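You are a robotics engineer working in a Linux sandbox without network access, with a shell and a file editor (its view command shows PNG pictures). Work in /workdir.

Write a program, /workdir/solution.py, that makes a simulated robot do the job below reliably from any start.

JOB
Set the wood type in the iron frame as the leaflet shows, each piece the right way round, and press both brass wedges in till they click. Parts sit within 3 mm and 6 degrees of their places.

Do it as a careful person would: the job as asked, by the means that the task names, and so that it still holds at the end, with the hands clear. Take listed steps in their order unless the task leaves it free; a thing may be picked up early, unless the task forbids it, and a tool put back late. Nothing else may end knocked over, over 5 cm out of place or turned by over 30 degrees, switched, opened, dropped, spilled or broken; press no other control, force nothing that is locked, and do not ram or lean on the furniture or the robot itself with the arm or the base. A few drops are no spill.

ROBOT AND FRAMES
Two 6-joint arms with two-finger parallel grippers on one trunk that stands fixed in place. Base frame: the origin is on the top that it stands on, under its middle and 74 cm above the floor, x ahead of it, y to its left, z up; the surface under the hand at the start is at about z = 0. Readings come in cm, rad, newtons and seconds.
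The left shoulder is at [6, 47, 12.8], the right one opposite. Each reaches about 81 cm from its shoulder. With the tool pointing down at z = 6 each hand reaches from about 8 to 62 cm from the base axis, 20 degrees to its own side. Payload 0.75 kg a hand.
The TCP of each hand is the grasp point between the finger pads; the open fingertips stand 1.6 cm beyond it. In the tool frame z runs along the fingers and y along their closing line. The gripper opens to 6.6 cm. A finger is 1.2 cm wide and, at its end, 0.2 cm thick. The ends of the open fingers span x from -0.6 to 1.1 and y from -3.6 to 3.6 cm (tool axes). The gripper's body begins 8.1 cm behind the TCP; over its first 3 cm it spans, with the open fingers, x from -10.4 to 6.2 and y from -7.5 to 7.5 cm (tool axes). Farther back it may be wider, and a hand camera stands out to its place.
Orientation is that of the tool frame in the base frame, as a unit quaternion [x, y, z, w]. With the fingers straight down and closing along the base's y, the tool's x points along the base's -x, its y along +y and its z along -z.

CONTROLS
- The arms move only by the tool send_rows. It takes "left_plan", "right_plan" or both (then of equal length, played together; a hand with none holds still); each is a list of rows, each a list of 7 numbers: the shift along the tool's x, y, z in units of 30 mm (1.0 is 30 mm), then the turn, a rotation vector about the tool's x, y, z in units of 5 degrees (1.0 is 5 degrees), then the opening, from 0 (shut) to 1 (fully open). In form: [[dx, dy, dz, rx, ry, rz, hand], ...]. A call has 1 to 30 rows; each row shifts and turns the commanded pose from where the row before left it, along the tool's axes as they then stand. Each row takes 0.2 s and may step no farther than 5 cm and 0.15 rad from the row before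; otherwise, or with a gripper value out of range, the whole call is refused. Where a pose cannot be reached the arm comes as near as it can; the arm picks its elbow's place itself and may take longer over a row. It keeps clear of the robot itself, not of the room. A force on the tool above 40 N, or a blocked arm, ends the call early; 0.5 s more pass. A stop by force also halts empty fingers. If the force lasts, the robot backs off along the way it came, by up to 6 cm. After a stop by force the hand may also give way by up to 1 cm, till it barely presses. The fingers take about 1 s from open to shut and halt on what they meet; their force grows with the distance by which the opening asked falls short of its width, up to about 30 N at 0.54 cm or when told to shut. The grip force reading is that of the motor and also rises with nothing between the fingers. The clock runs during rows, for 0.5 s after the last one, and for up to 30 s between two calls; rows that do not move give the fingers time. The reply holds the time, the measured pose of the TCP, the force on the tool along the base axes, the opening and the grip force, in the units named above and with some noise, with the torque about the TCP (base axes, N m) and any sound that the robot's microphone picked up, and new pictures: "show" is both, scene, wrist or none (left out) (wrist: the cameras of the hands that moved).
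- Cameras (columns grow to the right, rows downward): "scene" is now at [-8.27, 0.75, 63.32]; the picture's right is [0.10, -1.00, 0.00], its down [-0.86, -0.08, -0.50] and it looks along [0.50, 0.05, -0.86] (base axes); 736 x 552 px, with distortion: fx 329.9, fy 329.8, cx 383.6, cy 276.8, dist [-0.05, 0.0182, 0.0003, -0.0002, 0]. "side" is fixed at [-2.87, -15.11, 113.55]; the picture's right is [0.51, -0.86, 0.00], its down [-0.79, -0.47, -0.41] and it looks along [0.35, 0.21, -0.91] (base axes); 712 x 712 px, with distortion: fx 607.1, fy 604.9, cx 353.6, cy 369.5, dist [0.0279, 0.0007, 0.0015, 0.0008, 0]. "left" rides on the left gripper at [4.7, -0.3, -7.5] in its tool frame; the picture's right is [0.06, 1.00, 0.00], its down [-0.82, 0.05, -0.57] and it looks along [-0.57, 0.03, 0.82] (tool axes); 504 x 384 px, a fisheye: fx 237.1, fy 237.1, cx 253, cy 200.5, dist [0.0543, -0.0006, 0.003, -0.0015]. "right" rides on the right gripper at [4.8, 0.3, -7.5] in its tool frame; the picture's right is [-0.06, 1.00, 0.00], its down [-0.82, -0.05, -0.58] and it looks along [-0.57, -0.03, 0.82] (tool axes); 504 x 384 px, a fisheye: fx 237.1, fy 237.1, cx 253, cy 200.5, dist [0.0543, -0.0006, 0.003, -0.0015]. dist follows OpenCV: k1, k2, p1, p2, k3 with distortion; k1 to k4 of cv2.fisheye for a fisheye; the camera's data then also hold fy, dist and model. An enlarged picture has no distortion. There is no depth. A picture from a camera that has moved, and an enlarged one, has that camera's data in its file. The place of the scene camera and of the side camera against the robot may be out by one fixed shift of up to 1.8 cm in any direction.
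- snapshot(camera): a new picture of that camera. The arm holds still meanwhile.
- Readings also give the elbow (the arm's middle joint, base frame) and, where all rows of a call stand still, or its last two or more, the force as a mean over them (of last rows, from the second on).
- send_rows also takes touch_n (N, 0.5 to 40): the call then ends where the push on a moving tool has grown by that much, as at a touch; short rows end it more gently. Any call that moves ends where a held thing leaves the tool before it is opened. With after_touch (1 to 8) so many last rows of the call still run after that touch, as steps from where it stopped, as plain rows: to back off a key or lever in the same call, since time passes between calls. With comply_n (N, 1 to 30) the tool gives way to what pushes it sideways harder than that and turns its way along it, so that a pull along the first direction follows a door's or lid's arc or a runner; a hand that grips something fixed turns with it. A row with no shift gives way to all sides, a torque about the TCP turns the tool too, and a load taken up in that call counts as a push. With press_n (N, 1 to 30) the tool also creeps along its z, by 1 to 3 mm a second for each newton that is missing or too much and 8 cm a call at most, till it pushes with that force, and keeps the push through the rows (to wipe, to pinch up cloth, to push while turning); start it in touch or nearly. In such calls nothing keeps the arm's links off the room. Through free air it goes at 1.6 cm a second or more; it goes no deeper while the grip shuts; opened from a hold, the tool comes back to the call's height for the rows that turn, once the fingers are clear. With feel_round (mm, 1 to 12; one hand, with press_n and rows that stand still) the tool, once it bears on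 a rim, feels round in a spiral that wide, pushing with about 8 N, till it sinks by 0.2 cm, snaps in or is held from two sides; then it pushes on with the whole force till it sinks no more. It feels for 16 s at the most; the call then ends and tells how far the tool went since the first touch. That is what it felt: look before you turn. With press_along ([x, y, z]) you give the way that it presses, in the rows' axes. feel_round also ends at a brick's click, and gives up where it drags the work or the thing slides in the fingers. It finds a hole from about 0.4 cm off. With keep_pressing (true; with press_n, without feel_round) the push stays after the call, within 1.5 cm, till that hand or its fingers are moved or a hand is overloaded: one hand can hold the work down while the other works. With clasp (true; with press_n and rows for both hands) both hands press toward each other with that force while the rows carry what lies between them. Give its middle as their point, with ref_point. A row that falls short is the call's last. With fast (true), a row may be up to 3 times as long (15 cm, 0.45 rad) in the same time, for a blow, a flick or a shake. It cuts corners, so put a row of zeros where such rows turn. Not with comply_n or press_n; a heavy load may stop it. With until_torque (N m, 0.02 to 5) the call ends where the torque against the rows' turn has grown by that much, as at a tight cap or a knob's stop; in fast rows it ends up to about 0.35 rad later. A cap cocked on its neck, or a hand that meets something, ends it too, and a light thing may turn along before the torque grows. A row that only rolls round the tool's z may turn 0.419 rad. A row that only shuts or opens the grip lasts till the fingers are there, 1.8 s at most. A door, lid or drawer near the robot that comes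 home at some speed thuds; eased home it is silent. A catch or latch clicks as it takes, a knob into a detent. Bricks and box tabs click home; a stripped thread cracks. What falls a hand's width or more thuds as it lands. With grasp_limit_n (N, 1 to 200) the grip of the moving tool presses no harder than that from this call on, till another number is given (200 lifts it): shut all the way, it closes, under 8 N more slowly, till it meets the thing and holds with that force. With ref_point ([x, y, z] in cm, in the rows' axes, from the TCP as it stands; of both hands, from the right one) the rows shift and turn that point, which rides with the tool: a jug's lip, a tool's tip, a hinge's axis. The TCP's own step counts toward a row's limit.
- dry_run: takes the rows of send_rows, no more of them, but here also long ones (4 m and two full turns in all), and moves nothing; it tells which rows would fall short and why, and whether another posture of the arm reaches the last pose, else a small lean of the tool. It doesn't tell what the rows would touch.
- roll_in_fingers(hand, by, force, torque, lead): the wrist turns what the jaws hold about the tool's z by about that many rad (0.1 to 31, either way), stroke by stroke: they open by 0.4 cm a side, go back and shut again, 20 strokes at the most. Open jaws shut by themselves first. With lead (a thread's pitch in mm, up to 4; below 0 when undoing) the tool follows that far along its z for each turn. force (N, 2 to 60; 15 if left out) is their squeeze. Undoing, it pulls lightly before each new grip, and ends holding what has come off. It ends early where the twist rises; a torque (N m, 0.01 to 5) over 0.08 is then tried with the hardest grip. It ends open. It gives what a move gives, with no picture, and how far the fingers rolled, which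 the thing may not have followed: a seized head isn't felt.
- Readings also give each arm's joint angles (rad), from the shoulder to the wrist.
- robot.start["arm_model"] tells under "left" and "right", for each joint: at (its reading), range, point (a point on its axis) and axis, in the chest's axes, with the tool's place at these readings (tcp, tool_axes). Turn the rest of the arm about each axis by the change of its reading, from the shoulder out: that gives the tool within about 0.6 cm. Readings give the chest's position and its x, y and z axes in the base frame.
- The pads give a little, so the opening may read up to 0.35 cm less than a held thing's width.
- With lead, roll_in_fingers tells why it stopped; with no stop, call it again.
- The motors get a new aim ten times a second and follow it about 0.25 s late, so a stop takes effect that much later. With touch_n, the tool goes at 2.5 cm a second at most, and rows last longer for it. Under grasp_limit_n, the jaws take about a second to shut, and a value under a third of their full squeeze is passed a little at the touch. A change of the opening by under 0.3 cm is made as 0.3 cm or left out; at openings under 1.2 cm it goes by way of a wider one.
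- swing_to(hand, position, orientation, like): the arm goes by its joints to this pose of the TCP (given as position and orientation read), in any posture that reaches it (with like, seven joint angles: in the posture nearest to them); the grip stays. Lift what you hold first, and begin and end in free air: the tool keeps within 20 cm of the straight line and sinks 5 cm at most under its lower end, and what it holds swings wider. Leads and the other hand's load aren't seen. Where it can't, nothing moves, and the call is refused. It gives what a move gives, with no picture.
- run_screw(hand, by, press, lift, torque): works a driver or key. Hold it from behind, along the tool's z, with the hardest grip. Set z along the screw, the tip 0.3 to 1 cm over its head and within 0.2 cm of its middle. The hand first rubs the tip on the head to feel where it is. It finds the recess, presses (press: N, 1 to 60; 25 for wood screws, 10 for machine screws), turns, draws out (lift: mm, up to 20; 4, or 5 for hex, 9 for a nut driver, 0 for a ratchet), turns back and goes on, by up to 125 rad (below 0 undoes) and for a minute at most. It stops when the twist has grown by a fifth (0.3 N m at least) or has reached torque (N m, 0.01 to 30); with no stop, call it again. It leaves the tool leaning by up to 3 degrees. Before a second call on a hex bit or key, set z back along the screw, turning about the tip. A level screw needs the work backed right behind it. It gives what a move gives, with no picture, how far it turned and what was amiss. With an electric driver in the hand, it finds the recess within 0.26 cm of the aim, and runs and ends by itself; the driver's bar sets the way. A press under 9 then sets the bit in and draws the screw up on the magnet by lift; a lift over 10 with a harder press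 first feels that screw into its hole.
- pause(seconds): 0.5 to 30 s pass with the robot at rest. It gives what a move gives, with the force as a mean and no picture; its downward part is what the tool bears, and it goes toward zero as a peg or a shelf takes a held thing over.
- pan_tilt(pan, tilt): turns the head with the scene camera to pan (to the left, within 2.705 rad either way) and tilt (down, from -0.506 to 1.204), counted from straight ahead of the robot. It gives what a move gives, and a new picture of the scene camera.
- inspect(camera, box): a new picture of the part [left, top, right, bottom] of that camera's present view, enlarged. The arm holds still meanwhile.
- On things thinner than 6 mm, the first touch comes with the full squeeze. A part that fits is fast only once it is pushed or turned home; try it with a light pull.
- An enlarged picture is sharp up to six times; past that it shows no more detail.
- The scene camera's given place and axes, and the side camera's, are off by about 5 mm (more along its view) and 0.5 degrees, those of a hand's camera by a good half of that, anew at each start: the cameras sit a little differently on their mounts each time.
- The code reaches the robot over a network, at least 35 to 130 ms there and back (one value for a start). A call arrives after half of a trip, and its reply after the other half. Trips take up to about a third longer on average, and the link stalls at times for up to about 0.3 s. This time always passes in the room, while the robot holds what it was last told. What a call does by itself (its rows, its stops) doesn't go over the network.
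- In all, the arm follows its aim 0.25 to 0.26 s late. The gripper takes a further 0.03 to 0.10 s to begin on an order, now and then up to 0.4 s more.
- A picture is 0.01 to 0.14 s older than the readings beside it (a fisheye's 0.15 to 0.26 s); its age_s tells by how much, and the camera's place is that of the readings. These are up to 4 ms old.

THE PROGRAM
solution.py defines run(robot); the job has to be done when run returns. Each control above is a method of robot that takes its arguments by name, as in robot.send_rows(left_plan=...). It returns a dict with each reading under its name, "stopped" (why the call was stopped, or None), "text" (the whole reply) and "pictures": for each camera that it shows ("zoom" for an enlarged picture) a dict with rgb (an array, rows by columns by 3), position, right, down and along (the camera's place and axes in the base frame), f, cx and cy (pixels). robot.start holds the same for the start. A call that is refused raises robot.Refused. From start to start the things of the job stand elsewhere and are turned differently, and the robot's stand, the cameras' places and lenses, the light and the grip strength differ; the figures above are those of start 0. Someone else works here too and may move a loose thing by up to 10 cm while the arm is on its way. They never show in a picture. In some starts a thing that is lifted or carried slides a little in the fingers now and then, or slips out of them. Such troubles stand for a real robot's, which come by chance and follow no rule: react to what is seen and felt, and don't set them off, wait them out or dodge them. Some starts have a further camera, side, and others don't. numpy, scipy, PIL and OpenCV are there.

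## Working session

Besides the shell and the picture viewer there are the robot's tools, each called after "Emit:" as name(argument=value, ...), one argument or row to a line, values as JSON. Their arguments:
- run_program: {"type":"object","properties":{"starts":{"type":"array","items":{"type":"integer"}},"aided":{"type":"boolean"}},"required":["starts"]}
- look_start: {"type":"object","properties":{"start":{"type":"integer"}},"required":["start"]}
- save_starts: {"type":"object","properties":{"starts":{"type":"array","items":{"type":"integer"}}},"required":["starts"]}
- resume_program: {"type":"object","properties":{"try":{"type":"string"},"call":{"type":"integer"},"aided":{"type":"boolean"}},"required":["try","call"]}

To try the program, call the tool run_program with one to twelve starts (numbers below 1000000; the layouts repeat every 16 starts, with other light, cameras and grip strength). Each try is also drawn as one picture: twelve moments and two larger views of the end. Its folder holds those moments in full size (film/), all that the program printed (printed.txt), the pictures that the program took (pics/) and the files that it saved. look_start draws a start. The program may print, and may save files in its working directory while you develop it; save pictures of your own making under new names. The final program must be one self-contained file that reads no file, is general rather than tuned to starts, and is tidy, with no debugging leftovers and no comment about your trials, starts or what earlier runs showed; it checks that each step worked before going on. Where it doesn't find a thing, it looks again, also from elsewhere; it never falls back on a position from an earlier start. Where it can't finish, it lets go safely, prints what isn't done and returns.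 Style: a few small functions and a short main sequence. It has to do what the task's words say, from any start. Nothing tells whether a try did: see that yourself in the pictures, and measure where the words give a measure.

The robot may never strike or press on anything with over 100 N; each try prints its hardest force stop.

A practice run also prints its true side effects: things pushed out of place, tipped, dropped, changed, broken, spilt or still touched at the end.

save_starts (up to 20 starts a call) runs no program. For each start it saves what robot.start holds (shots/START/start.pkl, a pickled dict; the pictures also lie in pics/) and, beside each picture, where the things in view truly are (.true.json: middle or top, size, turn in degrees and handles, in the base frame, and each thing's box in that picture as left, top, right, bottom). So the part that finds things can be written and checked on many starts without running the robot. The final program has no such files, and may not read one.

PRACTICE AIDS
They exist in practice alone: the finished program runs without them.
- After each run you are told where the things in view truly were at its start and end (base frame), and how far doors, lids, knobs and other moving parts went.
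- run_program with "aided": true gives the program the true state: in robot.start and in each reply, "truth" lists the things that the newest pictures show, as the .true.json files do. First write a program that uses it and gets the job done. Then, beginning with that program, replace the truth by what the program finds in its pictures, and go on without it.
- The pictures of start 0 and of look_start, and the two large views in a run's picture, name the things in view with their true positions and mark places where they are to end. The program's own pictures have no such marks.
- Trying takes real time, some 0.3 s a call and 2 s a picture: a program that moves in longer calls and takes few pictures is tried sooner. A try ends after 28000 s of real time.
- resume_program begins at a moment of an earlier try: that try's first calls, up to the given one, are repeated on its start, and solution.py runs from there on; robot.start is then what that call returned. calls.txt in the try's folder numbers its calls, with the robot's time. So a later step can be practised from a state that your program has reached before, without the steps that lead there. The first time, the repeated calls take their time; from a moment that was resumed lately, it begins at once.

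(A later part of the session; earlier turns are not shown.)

```bash
cd /workdir && cat src/a_geometry.py src/b_vision.py src/c_things.py
```

```text
# ---------------------------------------------------------------- poses and solids

def rot(axis, angle):
    c, s = math.cos(angle), math.sin(angle)
    if axis == 'x':
        return np.array([[1, 0, 0], [0, c, -s], [0, s, c]])
    if axis == 'y':
        return np.array([[c, 0, s], [0, 1, 0], [-s, 0, c]])
    return np.array([[c, -s, 0], [s, c, 0], [0, 0, 1]])


def pose(position=(0, 0, 0), turn=np.eye(3)):
    T = np.eye(4)
    T[:3, :3], T[:3, 3] = turn, position
    return T


def flat(x, y, z, yaw=0.0):
    return pose((x, y, z), rot('z', yaw))


def raised(T, height):
    return pose((0, 0, height)) @ T


def swivelled(T, yaw):
    return pose(T[:3, 3], rot('z', yaw) @ T[:3, :3])


def inv(T):
    return pose(-T[:3, :3].T @ T[:3, 3], T[:3, :3].T)


def apply(T, points):
    return np.asarray(points, float) @ T[:3, :3].T + T[:3, 3]


def apply_all(poses, points):
    return np.einsum('kij,nj->kni', poses[:, :3, :3], points) + poses[:, None, :3, 3]


def twist(v):
    """The pose of a shift (cm) and a rotation vector (rad), or those of many."""
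    T = np.tile(np.eye(4), (*v.shape[:-1], 1, 1))
    T[..., :3, 3], T[..., :3, :3] = v[..., :3], Rotation.from_rotvec(v[..., 3:]).as_matrix()
    return T


def untwist(T):
    return np.r_[T[:3, 3], Rotation.from_matrix(T[:3, :3]).as_rotvec()]


def yaw_of(T):
    return np.arctan2(T[1, 0], T[0, 0])


def wrap(angle, period=2 * np.pi):
    return (angle + period / 2) % period - period / 2


def unit(v):
    return v / np.maximum(np.linalg.norm(v, axis=-1, keepdims=True), 1e-9)


class Solid:
    """A convex solid of one material: its corners, face planes and edges."""

    def __init__(self, corners, material):
        self.corners, self.material = np.array(corners, float), material
        planes = np.unique(ConvexHull(self.corners).equations.round(6), axis=0)
        self.normals, self.offsets = planes[:, :3], planes[:, 3]
        on = np.abs(self.corners @ self.normals.T + self.offsets) < 1e-4
        self.edges = [(self.corners[i], self.corners[j]) for i, j in combinations(range(len(on)), 2)
                      if (on[i] & on[j]).sum() >= 2]

    def hit(self, origin, rays):
        """How far each ray goes till it enters (inf if it misses), and through which face."""
        speed = rays @ self.normals.T
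        t = -(self.normals @ origin + self.offsets) / np.where(np.abs(speed) < 1e-12, 1e-12, speed)
        entries = np.where(speed < 0, t, -np.inf)
        enter, leave = entries.max(1), np.where(speed >= 0, t, np.inf).min(1)
        return np.where((enter < leave) & (enter > 0), enter, np.inf), entries.argmax(1)


def prism(outline, z0, z1, material):
    return Solid([(x, y, z) for z in (z0, z1) for x, y in outline], material)


def oblong(x0, x1, y0, y1):
    return [(x0, y0), (x1, y0), (x1, y1), (x0, y1)]


def box(x0, x1, y0, y1, z0, z1, material):
    return prism(oblong(x0, x1, y0, y1), z0, z1, material)


class Shape:
    """A rigid thing made of convex solids, with points spread along their edges."""

    def __init__(self, solids, spacing=0.25):
        self.solids = solids
        self.corners = np.vstack([s.corners for s in solids])
        points, tangents = [], []
        for a, b in (edge for s in solids for edge in s.edges):
            n = int(round(np.linalg.norm(b - a) / spacing))
            points += [a + (b - a) * (i + 0.5) / n for i in range(n)]
            tangents += [unit(b - a)] * n
        self.points, self.tangents = np.array(points), np.array(tangents)
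        self.middle = (self.corners.min(0) + self.corners.max(0)) / 2
        self.radius = np.linalg.norm(self.corners - self.middle, axis=1).max()


def cast(bodies, rays):
    """For unit rays from the origin: depth, material and face normal of the first (shape, pose) hit."""
    depth, material, normal = np.full(len(rays), np.inf), np.full(len(rays), TABLE), np.zeros((len(rays), 3))
    for shape, T in bodies:
        middle = apply(T, shape.middle)
        near = np.flatnonzero(middle @ middle - (rays @ middle) ** 2 <= shape.radius ** 2)
        origin, local = inv(T)[:3, 3], rays[near] @ T[:3, :3]
        for solid in shape.solids if len(near) else ():
            t, face = solid.hit(origin, local)
            first = t < depth[near]
            k = near[first]
            depth[k], material[k], normal[k] = t[first], solid.material, solid.normals[face[first]] @ T[:3, :3].T
    return depth, material, normal
# ---------------------------------------------------------------- pictures and edge fits

FISHEYE_RIM = 1.15


def tone(rgb):
    """Colours on a scale on which a colour cast or a shadow only adds a constant."""
    return np.log(np.asarray(rgb, np.float32) + 12)


class View:
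    """A picture with its lens; `pose` is the camera's place as the robot reports it."""

    def __init__(self, picture):
        self.rgb = picture['rgb']
        self.tones = cv2.GaussianBlur(tone(self.rgb), (0, 0), 0.7)
        axes = np.column_stack([picture['right'], picture['down'], picture['along']])
        self.pose = pose(picture['position'], Rotation.from_matrix(axes).as_matrix())
        self.focal = np.array([picture['f'], picture.get('fy', picture['f'])])
        self.centre = np.array([picture['cx'], picture['cy']])
        self.fisheye = picture.get('model') == 'fisheye'
        self.dist = np.array(picture.get('dist', np.zeros(5)), float)
        self.size, self.fingers = np.array(self.rgb.shape[1::-1]), []

    def project(self, points):
        """Pixels of points given in the camera's axes."""
        xy, z, k = points[..., :2], points[..., 2:], self.dist
        if self.fisheye:
            a = np.minimum(np.arctan2(np.linalg.norm(xy, axis=-1, keepdims=True), z), 1.7)
            xy = unit(xy) * a * np.polyval([k[3], k[2], k[1], k[0], 1], a * a)
        else:
            xy = xy / np.maximum(z, 1e-3)
            r2 = (xy * xy).sum(-1, keepdims=True)
            p = np.array([k[3], k[2]])
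            xy = xy * (np.polyval([k[4], k[1], k[0], 1], np.minimum(r2, 4)) + 2 * (xy @ p)[..., None]) + r2 * p
        return xy * self.focal + self.centre

    def rays(self, pixels):
        """Unit rays, in the camera's axes, through pixels."""
        K = np.array([[self.focal[0], 0, self.centre[0]], [0, self.focal[1], self.centre[1]], [0, 0, 1]])
        undistort = cv2.fisheye.undistortPoints if self.fisheye else cv2.undistortPoints
        xy = undistort(np.array(pixels, float).reshape(-1, 1, 2), K, self.dist).reshape(-1, 2)
        return unit(np.c_[xy, np.ones(len(xy))])

    def shows(self, pixels, margin=3):
        inside = ((pixels > margin) & (pixels < self.size - 1 - margin)).all(-1)
        if self.fisheye:
            inside &= np.linalg.norm((pixels - self.centre) / self.focal, axis=-1) < FISHEYE_RIM
        return inside

    @cached_property
    def clear(self):
        """A picture, a quarter of the view's size, of where the fingers leave the view free."""
        pixels = np.stack(np.meshgrid(*(np.arange(0, size, 4) for size in self.size)), -1)
        free = np.isinf(cast(self.fingers, self.rays(pixels))[0]).reshape(pixels.shape[:2])
        return (free & self.shows(pixels)).astype(np.float32)

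    def box_round(self, points, smallest):
        """A part of the picture, of its own proportions, that holds points given in the camera's axes."""
        pixels = self.project(points)
        half = self.size * np.clip((np.ptp(pixels, axis=0) / self.size).max(), smallest, 1) / 2
        middle = np.clip((pixels.min(0) + pixels.max(0)) / 2, half, self.size - half)
        return [int(edge) for edge in np.r_[middle - half, middle + half]]

    def sample(self, pixels, image=None):
        """The tones at a 2-d array of pixels."""
        pixels = np.clip(pixels, -1e4, 1e4).astype(np.float32)
        return cv2.remap(self.tones if image is None else image, pixels[..., 0], pixels[..., 1],
                         cv2.INTER_LINEAR, borderMode=cv2.BORDER_REPLICATE)


class Edges:
    """The edge points of a shape at pose T (camera axes) that a view should show, with the colour step at each."""

    def __init__(self, view, shape, T, others=(), gap=1.0, creases=False):
        bodies = [(shape, T), *others]
        points = apply(T, shape.points)
        pixels = view.project(points)
        along = view.project(points + 0.01 * shape.tangents @ T[:3, :3].T) - pixels
        keep = np.flatnonzero(view.shows(pixels) & (points[:, 2] > 0.5))
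        distance = np.linalg.norm(points[keep], axis=1)
        keep = keep[cast(bodies, unit(points[keep]))[0] > distance - 0.02]
        rays = unit(points[keep])
        across = unit(np.cross(rays, shape.tangents[keep] @ T[:3, :3].T)) * gap / view.focal[0]
        normals = unit(along[keep] @ np.array([[0, 1], [-1, 0]]))
        normals *= np.sign(((view.project(rays + across) - pixels[keep]) * normals).sum(1))[:, None]
        (depth0, before, face0), (depth1, after, face1) = (cast(bodies, unit(rays + k * across)) for k in (-1, 1))
        crease = (before == after) & ((face0 * face1).sum(1) < 0.97) & (before != TABLE) & creases
        good = ((before != after) | crease) & (before != UNKNOWN) & (after != UNKNOWN)
        step = tone(COLOURS)[after] - tone(COLOURS)[before]
        step = np.where(crease[:, None], 1.0, step - 0.5 * step.mean(1, keepdims=True))
        self.view, self.points, self.pixels = view, shape.points[keep[good]], pixels[keep[good]]
        self.normals, self.steps, self.creases = normals[good], unit(step[good]), crease[good]
        self.outward = (np.where(depth0 < depth1, 1.0, -1.0) * ~crease)[good]
        shiny = (np.minimum(before, after) == TABLE) & (np.maximum(before, after) == BRASS)
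        self.either_way = np.where(crease, 1.0, 0.5 * shiny)[good, None]

    def slopes(self, reach):
        """The slope of the expected colour step at each whole pixel along each point's normal.

        At a crease, and at brass, which may be black or glaring, a step in brightness counts either way."""
        line = self.pixels[:, None] + np.arange(-reach - 1, reach + 2)[:, None] * self.normals[:, None]
        side = (self.normals @ np.array([[0, 1], [-1, 0]]))[:, None]
        tones = sum(self.view.sample(line + k * side) for k in (-1.2, 0, 1.2)) / 3
        change = (tones[:, 2:] - tones[:, :-2]) / 2
        slope, brightness = np.einsum('nkc,nc->nk', change, self.steps), np.abs(change.sum(-1)) / math.sqrt(3)
        return np.where(self.either_way > 0, np.maximum(slope, self.either_way * brightness), slope)

    def find(self, reach):
        """The offset of the likeliest edge within reach of each point, and how much to trust it."""
        slope = self.slopes(reach + 4)
        soft = np.maximum(slope[:, :-6] + slope[:, 6:], 0) / 2  # a shadow's edge slopes as much beside its middle
        slope = slope[:, 3:-3]
        left, mid, right = slope[:, :-2], slope[:, 1:-1], slope[:, 2:]
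        offsets = np.arange(-reach, reach + 1)
        merit = np.where((mid >= left) & (mid > right), mid - soft[:, 1:-1], 0) / (1 + (offsets / reach) ** 2)
        n, k = np.arange(len(merit)), merit.argmax(1)
        bend = np.minimum(left[n, k] - 2 * mid[n, k] + right[n, k], -1e-9)
        fraction = np.clip(0.5 * (left[n, k] - right[n, k]) / bend, -0.5, 0.5)
        return offsets[k] + fraction, np.clip((merit[n, k] - 0.012) / 0.04, 0, 1)

    def scores(self, poses, blur):
        """For each pose of the shape, how well the blurred picture slopes across its edges where nothing hides them."""
        if not len(self.points):
            return np.zeros(len(poses))
        image = cv2.GaussianBlur(self.view.tones, (0, 0), blur)
        pick = slice(None, None, 1 + len(self.points) // 200)
        pixels = self.view.project(apply_all(poses, self.points[pick]))
        half = self.normals[pick] * blur
        step = self.view.sample(pixels + half, image) - self.view.sample(pixels - half, image)
        step = np.clip(np.einsum('knc,nc->kn', step, self.steps[pick]), -0.1, 0.35)
        return (step * self.view.sample(pixels / 4, self.view.clear)).mean(1)


class Fit:
    """A shape's pose in the camera's axes, refined from T on its edges.

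    `spread` is how far the pose may be off T (cm and rad, in the shape's axes); `share` is the part of the
    edge points that were found where the pose puts them, `ends` the same for the shape's two ends along x,
    and `merit` counts the creases as well.
    Shadows and glare make a thing look a little larger or smaller, so that is a seventh unknown."""

    def __init__(self, view, shape, T, spread, others=(), reaches=(10, 6, 4, 2, 2)):
        prior, start = np.diag(1 / np.r_[spread, 0.7] ** 2), T
        self.share, self.count, self.ends, self.merit, self.information = 0.0, 0, 0.0, 0.0, np.zeros((6, 6))
        for reach in reaches:
            edges = Edges(view, shape, T, others, creases=reach <= 4)
            if len(edges.points) < 12:
                self.share, self.count, self.merit = 0.0, 0, 0.0
                break
            offsets, trust = edges.find(reach)
            trust = trust * np.where(edges.creases, 0.4, 1.0)
            J = np.column_stack([((view.project(apply(T @ twist(d), edges.points)) - edges.pixels)
                                  * edges.normals).sum(1) for d in np.eye(6) * 1e-4]) / 1e-4
            J, so_far, step = np.c_[J, edges.outward], np.r_[untwist(inv(start) @ T), 0], np.zeros(7)
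            for scale in np.geomspace(reach, max(0.7, reach / 5), 8):
                weights = trust / (1 + ((J @ step - offsets) / scale) ** 2) ** 2
                weights *= 100 / max(100, weights.sum())
                information = J.T @ (J * weights[:, None])
                step = np.linalg.solve(information + prior, J.T @ (weights * offsets) - prior @ so_far)
            T, self.information = T @ twist(step[:6]), information[:6, :6]
            found = (np.abs(J @ step - offsets) < 1.0) & (trust > 0.2)
            self.count = int(found[~edges.creases].sum())
            self.share, self.merit = self.count / max(1, (~edges.creases).sum()), found.sum() / (len(found) + 30)
            at_ends = (np.abs(edges.points[:, 0]) > shape.corners[:, 0].max() - 0.01) & ~edges.creases
            self.ends = found[at_ends].mean() if at_ends.sum() > 4 else 1.0
        self.pose = T


def search(view, shape, T, angle, spread, others=(), tries=4):
    """Fit a shape when the camera may point up to `angle` (rad) off, by drawing poses ever closer round the best."""
    edges, random, fits = Edges(view, shape, T, others), np.random.default_rng(0), []
    while len(fits) < tries and not (fits and fits[-1].share > 0.85):
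        mean, scatter = np.zeros(6), np.diag([8 * angle] * 3 + [angle / 2] * 3) ** 2
        for blur in np.geomspace(max(2.0, angle * view.focal[0] / (4 + 2 * len(fits))), 1.5, 7):
            steps = random.multivariate_normal(mean, scatter, 700)
            best = steps[np.argsort(-edges.scores(twist(steps) @ T, blur))[:35]]
            mean, scatter = best.mean(0), 1.4 * np.cov(best.T)
        fits.append(Fit(view, shape, twist(best[0]) @ T, spread, others, reaches=(10, 6, 4, 2, 2)))
    return max(fits, key=lambda fit: fit.share * min(fit.count, 100))
# ---------------------------------------------------------------- the frame, the pieces and the hand

# Frame axes: x to the right, y away from the robot, z up from the stone; the origin is the opening's middle.
HALF_X, HALF_Y, WALL, STONE_TOP, NOTCH = 10.77, 5.265, 1.4, 2.0, 1.03
NEAR_NOTCH, RIGHT_NOTCH = (-2.58, 2.58), (-1.95, 1.56)
BODY, TYPE_HEIGHT = 2.04, 2.3


def frame_shape():
    left, right, near, far = -HALF_X - 1.56, HALF_X + 2.2, -HALF_Y - 2.2, HALF_Y + 1.58
    notched_x, notched_y = HALF_X + NOTCH, -HALF_Y - NOTCH
    iron = [(left, right, HALF_Y, far), (left, -HALF_X, notched_y, HALF_Y), (left, right, near, notched_y),
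            (notched_x, right, notched_y, HALF_Y), (-HALF_X, NEAR_NOTCH[0], notched_y, -HALF_Y),
            (NEAR_NOTCH[1], HALF_X, notched_y, -HALF_Y), (HALF_X, notched_x, notched_y, RIGHT_NOTCH[0]),
            (HALF_X, notched_x, RIGHT_NOTCH[1], HALF_Y)]
    stone = box(left - 2.39, right + 1.72, near - 1.78, far + 1.78, -STONE_TOP, 0, STONE)
    return Shape([stone] + [box(*bar, 0, WALL, IRON) for bar in iron], 0.37)


def glyph_outlines():
    """The faces of the type as convex outlines, seen from above with their heads towards +y."""
    def mirrored(outline, sx, sy):
        return [(sx * x, sy * y) for x, y in outline]

    def polar(radius, degrees):
        return radius * np.sin(np.radians(degrees)), radius * np.cos(np.radians(degrees))

    outer = [(-1, .73), (-.8, 1.42), (-.47, 1.73), (0, 1.85), (.47, 1.73), (.82, 1.4), (1, .8), (.82, .22),
             (.57, -.06), (.13, -.27)]
    inner = [(-.5, .57), (-.33, 1.07), (-.19, 1.2), (0, 1.25), (.2, 1.19), (.35, 1.02), (.41, .78), (.3, .5),
             (.17, .41), (-.13, .27)]
    bow = [outer[i:i + 2] + inner[i:i + 2] for i in range(9)]
    leg = [(-.33, 1.85), (.27, 1.85), (-.82, -1.85), (-1.35, -1.85), (-1.35, -1.55)]
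    lobe = [(0, .4), (.1, .57), (.32, .7), (.6, .7), (.85, .55), (.95, .25), (.8, -.1), (0, -.93)]
    return {
        'star': [[(0, 0), polar(.53, a - 36), polar(1.16, a), polar(.53, a + 36)] for a in range(0, 360, 72)],
        'S': bow + [mirrored(part, -1, -1) for part in bow],
        'K': [oblong(.66, 1.25, -1.85, 1.85), [(-1.26, 1.85), (-.6, 1.85), (.66, .37), (.66, -.57), (-1.26, 1.75)],
              [(-.1, .33), (.32, -.19), (-.66, -1.85), (-1.26, -1.85), (-1.26, -1.72)]],
        'N': [oblong(-1.2, -.6, -1.85, 1.85), oblong(.6, 1.2, -1.85, 1.85),
              [(.6, 1.67), (.6, .48), (-.6, -1.67), (-.6, -.48)]],
        'A': [leg, mirrored(leg, -1, 1), oblong(-.7, .7, -1.17, -.58)],
        'H': [oblong(-1.15, -.56, -1.85, 1.85), oblong(.56, 1.15, -1.85, 1.85), oblong(-.6, .6, -.3, .3)],
        'T': [oblong(-1.05, 1.05, 1.26, 1.85), oblong(-.3, .3, -1.85, 1.3)],
        'heart': [lobe, mirrored(lobe, -1, 1)],
        'diamonds': [[(x - .76, 0), (x, .5), (x + .76, 0), (x, -.5)] for x in np.arange(-6, 7) * 1.605]}


class Piece:
    """A loose part, with axes that start at its middle.

    `goal` is its place in the frame, `seat` where the hand lets go of it there, and `pose` where it now is."""

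    def __init__(self, name, kind, solids, x, y, yaw=0.0, symmetric=True, short_by=(0, 0, 0)):
        self.name, self.kind, self.symmetric = name, kind, symmetric
        corners = np.vstack([solid.corners for solid in solids])
        self.size = np.ptp(corners, axis=0)
        self.shape = Shape([Solid(s.corners - (0, 0, self.size[2] / 2), s.material) for s in solids], 0.131)
        self.in_hand = self.shape
        if kind == 'wedge':  # its sides mirror what is round them, and only its top can be trusted
            x1, y1, z1 = self.size / 2
            self.in_hand = Shape([box(-x1, x1, -y1, y1, z1 - 0.01, z1, BRASS)], 0.131)
        self.long = self.size[0] > 10
        self.cover = Shape([Solid(list(product(*zip(-self.size / 2 - 0.1, self.size / 2 + 0.1))), UNKNOWN)], 1)
        self.hull = np.array(list(product(*(np.linspace(-a / 2, a / 2, 2 + int(a / 1.5)) for a in self.size))))
        self.goal = flat(x, y, self.size[2] / 2, yaw)
        self.seat = pose(short_by) @ self.goal
        self.pose, self.moves, self.failed = None, 0, []

    def shows_in(self, fit, needed):
        """Whether a fit is good enough; less will do for shiny brass, and once the piece had to be found again."""
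        return fit.share > needed * 0.85 ** min(3, len(self.failed) + (self.kind == 'wedge'))


def type_solids(width, length, outlines, ink):
    body = box(-width / 2, width / 2, -length / 2, length / 2, 0, BODY, WOOD)
    return [body] + [prism(outline, BODY, TYPE_HEIGHT, ink) for outline in outlines]


def wedge_solids(length):
    section = [(side * y, z) for side in (-1, 1) for y, z in ((0.4, 0), (0.9, 0.92), (0.9, 2.2))]
    return [Solid([(x, y, z) for x in (-length / 2, length / 2) for y, z in section], BRASS)]


def leaflet_pieces():
    """All pieces, in the order and at the places that the leaflet gives."""
    glyphs, stick = glyph_outlines(), [box(-10.7, 10.7, -1.05, 1.05, 0, 1.4, DARK_WOOD)]
    pieces = [Piece('diamond strip', 'strip', type_solids(21.4, 1.25, glyphs['diamonds'], RED_INK), 0, 4.62),
              Piece('far stick', 'stick', stick, 0, 2.95, short_by=(0, -1.7, 0)),
              Piece('near stick', 'stick', stick, 0, -3.35, short_by=(0, -0.85, 0))]
    x = 0.02 - HALF_X
    for name, width in dict(star=2.5, S=2.3, K=2.8, N=2.72, A=3.02, H=2.62, T=2.4, heart=2.22).items():
        solids = type_solids(width, 4.2, glyphs[name], BLUE_INK if len(name) == 1 else RED_INK)
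        pieces.append(Piece(name + ' block', 'block', solids, x + width / 2, -0.2,
                            symmetric=name in ('S', 'N', 'H'), short_by=(0, -0.42, 0.25)))
        x += width
    return pieces + [Piece('long wedge', 'wedge', wedge_solids(5.0), 0, -5.35, short_by=(0, 0, 0.6)),
                     Piece('short wedge', 'wedge', wedge_solids(3.4), 10.87, -0.2, np.pi / 2, short_by=(0, 0, 0.6))]


# The hand's axes are the tool's, moved to the middle between the fingertips.
TIP = pose((0.5, 0, 1.6))
FULL_WIDTH = 6.6
FINGERTIP = [(-0.5, 0.5, 0, 0.16, 0), (-1.625, 1.07, 0.3, 1.52, -3)]
FINGER_COVER = [[(-0.62, 0.62, -0.1, 0.3, 0.05), (-3.6, 2.1, 0.65, 4.0, -8)],
                [(-1, 2.2, 0.85, 4.4, -5), (-3.6, 2.6, 0.65, 9, -8.5)]]
HAND_BOXES = [(-4.3, 3.3, -7.5, 7.5, -14.6, -9.7), (-11.2, -4.3, -3, 3, -16.5, -9.7),
              (3.3, 5.8, -1.4, 1.4, -11, -8.3), (-4, 3, -3.5, 3.5, -24.5, -14.6)]


def finger_pair(sections, width, material):
    """Two solids through sections (x from, x to, out from, out to, z), where `out` counts from the pad."""
    return [Solid([(x, side * (width / 2 + y), z) for x0, x1, y0, y1, z in sections for x, y in oblong(x0, x1, y0, y1)],
                  material) for side in (-1, 1)]


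def fingertips(width):
    shape = Shape(finger_pair(FINGERTIP, width, IRON), 0.073)
    shown = shape.points[:, 2] > -2.7
    shape.points, shape.tangents = shape.points[shown], shape.tangents[shown]
    return shape


@lru_cache(maxsize=None)
def finger_cover(width):
    """All that the fingers may hide from the hand's camera."""
    return Shape([solid for sections in FINGER_COVER for solid in finger_pair(sections, width, UNKNOWN)], 5)


@lru_cache(maxsize=None)
def hand_points(width):
    """Points on the fingers and, second, on the rest of the hand, for checking clearances."""
    low, high = np.array(FINGERTIP)
    sections = [low + (high - low) * t for t in (0, 0.15, 0.3, 0.5, 0.75, 1, 1.5, 2, 2.6)]
    fingers = [(x, side * (width / 2 + y), z) for x0, x1, y0, y1, z in sections
               for x in np.linspace(x0, x1, 3) for y in (y0, y1) for side in (-1, 1)]
    body = [point for x0, x1, y0, y1, z0, z1 in HAND_BOXES
            for point in product(*(np.linspace(a, b, 2 + int((b - a) / 4)) for a, b in ((x0, x1), (y0, y1), (z0, z1))))]
    return np.array(fingers), np.array(body)


FRAME = frame_shape()
```

```bash
cd /workdir && cat src/d_arm.py src/e_finding.py
```

```text
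# ---------------------------------------------------------------- one arm

UPPER_ARM, FOREARM, HAND, BEND = math.hypot(5.955, 30), 30.0, 19.97, math.atan2(5.955, 30)
LOWEST = np.array([-2.0, -1.7, 0.45, -2.0, 0.3, -2.95])
HIGHEST = np.array([2.0, 1.15, 2.9, 2.0, 2.12, 2.95])
SLACK = np.array([4.5, 1.5, 2.5, 2.5, 2.5, 4]) / 1000  # a joint sticks, and is left alone, within this of its aim
ERROR_SPREAD = np.r_[[0.05] * 6, [1.0] * 3, [0.015] * 3, [0.1] * 3, [0.004] * 3]
DOWN = np.diag([-1.0, 1, -1])


class Trouble(Exception):
    """A step did not work out; it may be tried again."""


class Arm:
    """An arm with soft joints. Poses are those of the hand's axes, as they truly stand in the room.

    `errors` holds the joints' offsets, the base's shift and the hand's, as learnt from views of the frame."""

    def __init__(self, robot, side):
        self.robot, self.side = robot, side
        self.shoulder = np.array([6, 47 if side == 'left' else -47, 12.8])
        self.sightings, self.calibrated, self.bias = [], False, np.zeros((6, 2))
        self.set_errors(np.zeros(18))
        self.take(robot.start)
        self.given_mount = inv(self.read_pose) @ View(robot.start['pictures'][side]).pose
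        self.mount = inv(TIP) @ self.given_mount
        self.opening, self.parked, self.heard = FULL_WIDTH, False, []
        self.held, self.hold, self.first_hold = None, None, None
        self.command, self.aim, self.way, self.driven = None, self.joints, np.ones(6), np.zeros(6, bool)
        self.expected = self.joints

    def take(self, reply):
        turn = Rotation.from_quat(reply[self.side + '_orientation']).as_matrix()
        self.read_pose = pose(reply[self.side + '_position'], turn)
        self.joints = self.solve(self.read_pose)
        self.width, self.force = reply[self.side + '_width'], np.array(reply[self.side + '_force'])
        return reply

    def tool(self, q):
        """The TCP's pose as the motors would read it."""
        waist = rot('z', q[0])
        forearm = waist @ rot('y', q[1] + q[2])
        turn = forearm @ rot('z', q[3]) @ rot('y', q[4]) @ rot('z', q[5])
        return pose(self.elbow(q) + FOREARM * forearm[:, 2] + HAND * turn[:, 2], turn)

    def elbow(self, q):
        out, up = math.sin(q[1] + BEND), math.cos(q[1] + BEND)
        return self.shoulder + UPPER_ARM * np.array([out * math.cos(q[0]), out * math.sin(q[0]), up])

    def solve(self, T):
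        """The joints, elbow up, that `tool` turns into T; stretched out where T is too far."""
        x, y, z = T[:3, 3] - HAND * T[:3, 2] - self.shoulder
        cosine = (x * x + y * y + z * z - UPPER_ARM ** 2 - FOREARM ** 2) / (2 * UPPER_ARM * FOREARM)
        bend = math.acos(min(1, max(-1, cosine)))
        lift = math.atan2(math.hypot(x, y), z) - math.atan2(FOREARM * math.sin(bend), UPPER_ARM + FOREARM * cosine)
        M = (rot('z', math.atan2(y, x)) @ rot('y', lift + bend)).T @ T[:3, :3]
        return np.array([math.atan2(y, x), lift - BEND, bend + BEND, math.atan2(M[1, 2], M[0, 2]),
                         math.acos(min(1, max(-1, M[2, 2]))), math.atan2(M[2, 1], -M[2, 0])])

    def set_errors(self, errors):
        self.errors, self.base, self.tip = errors, twist(errors[6:12]), TIP @ twist(errors[12:])

    def hand(self, q):
        return self.base @ self.tool(q + self.errors[:6]) @ self.tip

    def joints_for(self, T):
        return self.solve(inv(self.base) @ T @ inv(self.tip)) - self.errors[:6]

    def reaches(self, q):
        return bool(((q > LOWEST) & (q < HIGHEST)).all())

    @property
    def pose(self):
        return self.hand(self.joints)

    def line(self, start, end, step):
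        """Joints along a straight, eased move, at most `step` cm apart."""
        A, B = self.tool(start), self.tool(end)
        turned = np.abs(end - start)
        length = max(np.linalg.norm(B[:3, 3] - A[:3, 3]) / step, (turned[0] + turned[3:].sum()) / min(0.09, step / 15))
        path = []
        for t in (1 - np.cos(np.linspace(0, np.pi, 2 + int(1.6 * length))[1:])) / 2:
            T = A + (B - A) * t
            T[:3, 2] = unit(T[:3, 2])
            path.append(np.r_[self.solve(T)[:5], start[5] + (end[5] - start[5]) * t])
        return path

    def lag(self, q):
        """How far each joint rests from its command after moving the way it last did."""
        forearm = math.sin(q[1] + q[2])
        load = (UPPER_ARM * math.sin(q[1] + BEND) + 18 * forearm) / 40
        sag = np.array([0, 2 + 17 * load, 10 * forearm, 0, 0, 0])
        friction = np.array([2.8, 3.5 + 12 * abs(load), 2 + 7.5 * abs(forearm), 3.7, 3.7, 3.7])
        return (sag - self.way * friction) / 1000 + self.bias[range(6), (self.way > 0).astype(int)]

    def steer(self, path, wrist_only):
        """Commands that make the joints follow a path; the wrist makes up for large joints that stay stuck."""
        stuck = ((np.abs(np.array(path) - self.joints).max(0) < SLACK) | wrist_only) & (np.arange(6) < 3)
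        commands, command, at = [], self.command, self.joints
        self.driven = np.zeros(6, bool)
        for q in path:
            wanted, q = self.hand(q)[:2, 3], np.where(stuck, self.joints, q)
            got = self.hand(q)[:2, 3]
            J = np.column_stack([self.hand(q + d)[:2, 3] - got for d in 1e-4 * np.eye(6)[3:5]]) / 1e-4
            q[3:5] += np.linalg.solve(J.T @ J + 10 * np.eye(2), J.T @ (wanted - got))
            moves = (np.abs(q - at) > SLACK) | (self.driven & ((q - at) * self.way > 0))
            self.way, at = np.where(moves, np.sign(q - at), self.way), np.where(moves, q, at)
            self.driven |= moves
            command = np.where(self.driven, at - self.lag(at), command)
            commands.append(command)
        self.expected = at
        return commands

    def rows(self, start, end):
        """The row that takes the command from some joints to others, or several if one would be too long."""
        step = untwist(inv(self.tool(start)) @ self.tool(end))
        if np.linalg.norm(step[:3]) > 4.8 or np.linalg.norm(step[3:]) > 0.145:
            return self.rows(start, (start + end) / 2) + self.rows((start + end) / 2, end)
        return [[*step[:3] / 3, *step[3:] / np.radians(5), self.opening / FULL_WIDTH]]

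    def follow(self, path, wrist_only=False, **options):
        """Send the rows for a path of joints, and return the last reply."""
        if self.command is None:
            self.anchor()
        commands = [self.command] + self.steer(path, wrist_only)
        rows = [row for start, end in zip(commands, commands[1:]) for row in self.rows(start, end)]
        self.command, self.aim, self.parked = commands[-1], path[-1], False
        for first in range(0, len(rows), 30):
            reply = self.send(rows[first:first + 30], **options)
        return reply

    def send(self, rows, **options):
        try:
            reply = self.take(self.robot.send_rows(**{self.side + '_plan': rows}, show='none', **options))
        except self.robot.Refused as refusal:
            reply = {'stopped': refusal}
        self.heard.append(reply.get('heard') or '')
        if reply['stopped'] or 'out of reach' in reply['text']:
            self.start_afresh()
            raise Trouble(f"the {self.side} arm was stopped: {reply['stopped'] or 'out of reach'}")
        return reply

    def start_afresh(self):
        """Go on from where the arm is, not from where it was sent."""
        self.command, self.aim = None, self.joints

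    def anchor(self):
        """Rows count from the commanded pose, so give the arm a command that is known."""
        self.command = self.joints - self.lag(self.joints)
        T = self.tool(self.command)
        self.take(self.robot.swing_to(hand=self.side, position=list(T[:3, 3]),
                                      orientation=list(Rotation.from_matrix(T[:3, :3]).as_quat())))

    def glide(self, *poses, step=0.6, **options):
        """Go straight through poses, whatever is touched on the way."""
        path = [self.aim]
        for q in map(self.joints_for, poses):
            q[5] = path[-1][5] + wrap(q[5] - path[-1][5])
            path += self.line(path[-1], q, step)
        return self.follow(path[1:], **options)

    def settle(self):
        """In free air, correct till the hand is where it was sent; small misses are left to the wrist."""
        for _ in range(4):
            missed = np.where(self.driven, self.joints - self.expected, 0)
            side = range(6), (self.way > 0).astype(int)
            self.bias[side] = np.clip(self.bias[side] + 0.5 * missed, -0.008, 0.008)
            self.driven[:] = False
            trace('settle', self.side, self.miss(), missed * 1000)  #D
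            aside, high = np.linalg.norm(self.miss()[:2]), abs(self.miss()[2])
            if aside < 0.1 and high < 0.22:
                break
            self.follow([self.aim] * 2, wrist_only=aside < 0.3 and high < 0.22)

    def miss(self):
        """How far the fingertips are from where they were sent."""
        return self.pose[:3, 3] - self.hand(self.aim)[:3, 3]

    def set_fingers(self, opening):
        self.opening = float(np.clip(opening, 0, FULL_WIDTH))
        return self.send([[0] * 6 + [self.opening / FULL_WIDTH]] * 3)

    def look(self, box=None):
        """A view from the hand; it also holds the joints from which it was taken, and what the fingers may hide."""
        reply = self.robot.inspect(camera=self.side, box=box) if box else self.robot.snapshot(camera=self.side)
        view = View(reply['pictures']['zoom' if box else self.side])
        view.joints = self.solve(view.pose @ inv(self.given_mount))
        view.fingers = [(finger_cover(round(self.width, 1)), inv(self.mount))]
        return view

    def camera(self, view):
        return self.hand(view.joints) @ self.mount

    def note(self, joints, fit):
        """Keep a sighting of the frame: the joints, the hand's pose in the frame's axes, and how far to trust it."""
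        seen = inv(fit.pose) @ inv(self.mount)
        lever = np.kron(np.eye(2), seen[:3, :3])
        lever[:3, 3:] = np.cross(seen[:3, 3], seen[:3, :3].T).T
        spread = np.linalg.inv(0.3 * fit.information + 1e-3 * np.eye(6))
        spread += lever @ np.diag([0.05] * 3 + [0.003] * 3) ** 2 @ lever.T
        self.sightings.append((joints, seen, np.linalg.inv(np.linalg.cholesky(spread))))

    def learn(self, frame):
        """Fit `errors` to all sightings of the frame."""
        def misfit(errors):
            self.set_errors(errors)
            return np.concatenate([weights @ untwist(seen @ inv(self.hand(q)) @ frame)
                                   for q, seen, weights in self.sightings] + [errors / ERROR_SPREAD])

        best = least_squares(misfit, self.errors, loss='soft_l1', f_scale=2, x_scale=ERROR_SPREAD, max_nfev=8)
        self.set_errors(best.x)
# ---------------------------------------------------------------- finding things on the table

# Typical looks of the materials against the mat: red over green, green over blue, and brightness.
LOOKS = {TABLE: [(0, 0, 0), (0.02, 0.01, -0.7)], STONE: [(0.18, 0.1, 0.35)], IRON: [(0.16, 0.04, -0.7)],
         WOOD: [(0.28, 0.28, -0.7), (0.35, 0.37, -0.2), (0.41, 0.47, 0), (0.33, 0.36, 0.4)],
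         DARK_WOOD: [(0.33, 0.17, -0.85), (0.42, 0.25, -0.65), (0.49, 0.33, -0.45)],
         BLUE_INK: [(0.15, -0.16, -0.67)], RED_INK: [(1.2, 0.03, -0.4), (0.8, 0.12, -0.3)],
         BRASS: [(0.27, 0.8, -0.7), (0.43, 1.07, -0.4), (0.3, 0.65, 0.5)],
         GLARE: [(0.18, 0.32, 0.2), (0.12, 0.23, 0.35), (0.15, 0.3, 0.65)]}
# What it counts when a material (row) is expected and another (column) is seen.
AGREEMENT = np.array([[0, 0, 0, 0, 0, 0, 0, 0, 0],
                      [-1, 1, -0.5, 0, 0, 0, 0, 0, 0.3],
                      [-1, -1, 1, 0, 0, 0.5, 0, 0, -1],
                      [-1, -0.7, -0.6, 1, 0.6, -0.4, -0.4, -0.2, 1],
                      [-1, -1, -0.6, 0.3, 1, -0.5, -0.5, -0.5, -0.5],
                      [-1, -1, 0, -0.4, -0.2, 1, -0.5, -0.5, -0.5],
                      [-1, -1, -1, -0.4, -0.2, -0.5, 1, -0.5, -0.5],
                      [-1, -0.1, -0.6, 0, -0.5, -0.5, -0.5, 1, 0.9]], np.float32)
UPRIGHT = np.eye(3)
ON_SIDE = [rot('x', np.pi / 2), rot('x', -np.pi / 2)]
ON_FLANK = [rot('y', np.pi / 2), rot('y', -np.pi / 2)]
UPSIDE_DOWN = rot('x', np.pi)
USUAL_RESTS = dict(block=[UPRIGHT], strip=[UPRIGHT], stick=[UPRIGHT], wedge=[ON_SIDE[0], UPRIGHT])
OTHER_RESTS = dict(block=[*ON_SIDE, *ON_FLANK, UPSIDE_DOWN], strip=[ON_SIDE[0], UPSIDE_DOWN], stick=[ON_SIDE[0]],
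                   wedge=[ON_FLANK[0], UPSIDE_DOWN])


def hues(tones):
    return np.stack([tones[..., 0] - tones[..., 1], tones[..., 1] - tones[..., 2], tones.mean(-1)], -1)


def material_chances(view, pixels):
    """For a 2-d array of pixels, the chance of each material."""
    every = hues(view.tones[::4, ::4]).reshape(-1, 3)
    warmth = every[:, 0] + every[:, 1]
    mat = np.median(every[warmth < np.percentile(warmth, 8) + 0.05], axis=0)
    seen = hues(view.sample(pixels)) - mat
    distances = np.stack([np.min([np.linalg.norm((seen - look) * (1, 1, 0.13), axis=-1) for look in LOOKS[m]], 0)
                          for m in range(UNKNOWN)], -1)
    chances = np.exp((distances.min(-1, keepdims=True) - distances) / 0.02)
    return chances / chances.sum(-1, keepdims=True)


def resting(piece, rest, x, y, yaw, floor=0.0):
    return pose((x, y, floor + np.abs(rest[2]) @ piece.size / 2), rot('z', yaw) @ rest)


def rest_spread(T, slide, lift, tilt, turn):
    """A `spread` for Fit of a thing that lies flat at pose T."""
    up = np.abs(T[2, :3]).round()
    return np.r_[slide + (lift - slide) * up, tilt + (turn - tilt) * up]


def levelled(T):
    """T turned the least so that one of its axes is plumb."""
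    up = np.where(np.abs(T[2, :3]) == np.abs(T[2, :3]).max(), np.sign(T[2, :3]), 0)
    return pose(T[:3, 3], Rotation.from_rotvec(np.cross(T[:3, :3] @ up, (0, 0, 1))).as_matrix() @ T[:3, :3])


def likeliest(view, camera, shape, T, others):
    """The few poses, slid and turned a little from T on a level, at which a view best shows the shape's edges."""
    steps = np.array(list(product(range(-8, 9), range(-8, 9), range(-3, 4))))
    poses = twist(0.1 * np.c_[steps[:, :2], np.zeros((len(steps), 3)), steps[:, 2] / shape.radius])
    poses = inv(camera) @ pose(T[:3, 3]) @ poses @ pose(turn=T[:3, :3])
    scores = Edges(view, shape, inv(camera) @ T, others).scores(poses, 1.5)
    for _ in range(3):
        best = scores.argmax()
        scores[np.abs(steps - steps[best])[:, :2].max(1) < 2] = -1
        yield poses[best]


def lookalikes(piece, T):
    """The other poses in which a piece would rest with much the same outline as at T."""
    if piece.kind == 'wedge':
        turns = [T[:3, :3] @ rot('x', quarter * np.pi / 2) for quarter in (1, 2, 3)]
    else:
        turns = [] if piece.symmetric and abs(T[2, 2]) > 0.5 else [swivelled(T, np.pi)[:3, :3]]
    return [raised(pose(T[:3, 3], turn), (np.abs(turn[2]) - np.abs(T[2, :3])) @ piece.size / 2) for turn in turns]


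def fit_resting(view, camera, piece, poses, others=(), doubt=None, lift=0.03):
    """Fit a piece that lies flat near one of some poses; a lookalike is taken if it fits better by `doubt`."""
    def best_fit(near):
        starts = [inv(camera) @ near[0]] + [P for T in near for P in likeliest(view, camera, piece.shape, T, others)]
        spread = rest_spread(near[0], 0.3, lift, 0.003, 0.1)
        fits = [Fit(view, piece.shape, T, spread, others, reaches=(4, 3, 2, 2)) for T in starts]
        return max(fits, key=lambda fit: fit.merit + 0.1 * piece.long * fit.ends)

    best = best_fit(poses)
    if doubt is not None:
        rivals = [best_fit(near) for near in zip(*(lookalikes(piece, T) for T in poses))]
        trace('      merits', piece.name, best.merit, *[fit.merit for fit in rivals])  #D
        best = max([best] + rivals, key=lambda fit: fit.merit + doubt * (fit is best))
    return levelled(camera @ best.pose), best


def fit_askew(view, camera, piece, T, chart, others):
    """Fit a piece that may lie tilted, propped on something, near pose T."""
    along = np.array([0, 0.07, -0.07] if piece.long else [0, 0.2, -0.2, 0.4, -0.4])
    level = np.flatnonzero(np.abs(T[2, :3]) < 0.7)
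    fits = []
    for axis, tilt, height in [(axis, *more) for axis in level
                               for more in product(along if axis else 1.5 * along, (0, -0.6, 0.6))]:
        start = chart.match(piece.shape, [raised(T, height) @ pose(turn=rot('xyz'[axis], tilt))])[2]
        fits.append(Fit(view, piece.shape, inv(camera) @ start, [0.3] * 3 + [0.1, *[0.4 / piece.size[0]] * 2], others))
    best = max(fits, key=lambda fit: fit.merit)
    return camera @ best.pose, best


class Chart:
    """What a view shows of the table between two corners, laid out flat at `scale` cells a centimetre."""

    def __init__(self, view, camera, low, high, scale, level=1.0):
        self.eye, self.low, self.scale, self.level = camera[:3, 3], np.array(low, float), scale, level
        xs, ys = (np.arange(a, b, 1 / scale) for a, b in zip(low, high))
        self.places = np.stack(np.meshgrid(xs, ys, [level]), -1)[:, :, 0]
        points = apply(inv(camera), self.places)
        pixels = view.project(points)
        self.seen = view.shows(pixels, 1) & (points[..., 2] > 0)
        self.seen &= np.isinf(cast(view.fingers, unit(points.reshape(-1, 3)))[0]).reshape(self.seen.shape)
        self.chances = (material_chances(view, pixels) * self.seen[..., None]).astype(np.float32)

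    def paint(self, shape, T):
        """A picture of the shape's materials, and the cell of its corner."""
        outlines = []
        for solid in shape.solids if apply(inv(T), self.eye)[2] > shape.middle[2] else shape.solids[::-1]:
            way = apply(T, solid.corners) - self.eye
            places = self.eye[:2] + way[:, :2] * (self.level - self.eye[2]) / np.minimum(way[:, 2:], -0.5)
            sixteenths = ((places - self.low) * self.scale * 16).astype(np.int32)
            outlines.append((cv2.convexHull(sixteenths)[:, 0], solid.material))
        corners = np.vstack([outline for outline, _ in outlines]) // 16
        corner, size = corners.min(0), np.ptp(corners, axis=0) + 2
        picture = np.zeros(size[::-1] * 3, np.uint8)
        for outline, material in outlines:
            cv2.fillConvexPoly(picture, (outline - 16 * corner) * 3 + 16, material, shift=4)
        return picture[1::3, 1::3], corner

    def compare(self, bodies):
        """For each cell, how far off the first of some bodies is, and how well its material agrees with the view."""
        rays = unit(self.places.reshape(-1, 3) - self.eye)
        depth, material, _ = cast([(shape, pose(-self.eye) @ T) for shape, T in bodies], rays)
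        return depth.reshape(self.seen.shape), (AGREEMENT[material].reshape(self.chances.shape) * self.chances).sum(-1)

    def blank(self, bodies):
        """Blank out what known bodies account for."""
        depth, agreement = self.compare(bodies)
        covered, cell = np.isfinite(depth), np.ones((3, 3))
        odd = cv2.morphologyEx((covered & (agreement < 0.25)).astype(np.uint8), cv2.MORPH_OPEN, cell)
        self.chances[cv2.dilate(covered.astype(np.uint8), cell) > odd] = 0
        return self

    def match(self, shape, poses):
        """Slide the shape over the chart in each pose; the best area of agreement, its share of the shape, the pose."""
        gains, best = self.chances @ AGREEMENT.T, (0.0, 0.0, poses[0])
        for T in poses:
            picture, corner = self.paint(shape, T)
            if (np.array(picture.shape) > self.seen.shape).any():
                continue
            total = sum(cv2.matchTemplate(gains[..., m].copy(), (picture == m).astype(np.float32), cv2.TM_CCORR)
                        for m in {solid.material for solid in shape.solids})
            _, gain, _, at = cv2.minMaxLoc(total)
            if gain / self.scale ** 2 > best[0]:
                under = self.chances[at[1]:at[1] + picture.shape[0], at[0]:at[0] + picture.shape[1]][picture > 0]
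                share = gain / max(under.sum(), 0.65 * len(under))
                best = gain / self.scale ** 2, share, pose((*((at - corner) / self.scale), 0)) @ T
        return best

    def match_piece(self, piece, rests, floor=0.0):
        """`match` for a piece at any turn, done once more near the best find."""
        x, y = self.places.mean((0, 1))[:2]
        step = np.radians(3 if piece.long else 12)
        poses = [resting(piece, rest, x, y, yaw, floor) for rest in rests
                 for yaw in np.arange(0, np.pi if piece.symmetric and abs(rest[2, 2]) > 0.5 else 2 * np.pi, step)]
        T = self.match(piece.shape, poses)[2]
        return self.match(piece.shape, [swivelled(T, part * step) for part in np.linspace(-0.5, 0.5, 5)])

    def coloured_area(self):
        return self.chances[..., WOOD:].sum() / self.scale ** 2

    def blobs(self):
        """The corners of each patch that has the colours of pieces, and how much of its rim is mat."""
        coloured = (self.chances[..., WOOD:].sum(-1) > 0.5).astype(np.uint8)
        count, labels = cv2.connectedComponents(cv2.morphologyEx(coloured, cv2.MORPH_CLOSE, np.ones((3, 3))))
        for patch in (labels == k for k in range(1, count)):
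            rim = (cv2.dilate(patch.astype(np.uint8), np.ones((7, 7))) > 0) & ~patch
            if 3 < patch.sum() / self.scale ** 2 < 250 and self.seen[rim].all():
                places = self.places[patch][:, :2]
                yield places.min(0), places.max(0), self.chances[rim][:, TABLE].mean()
```

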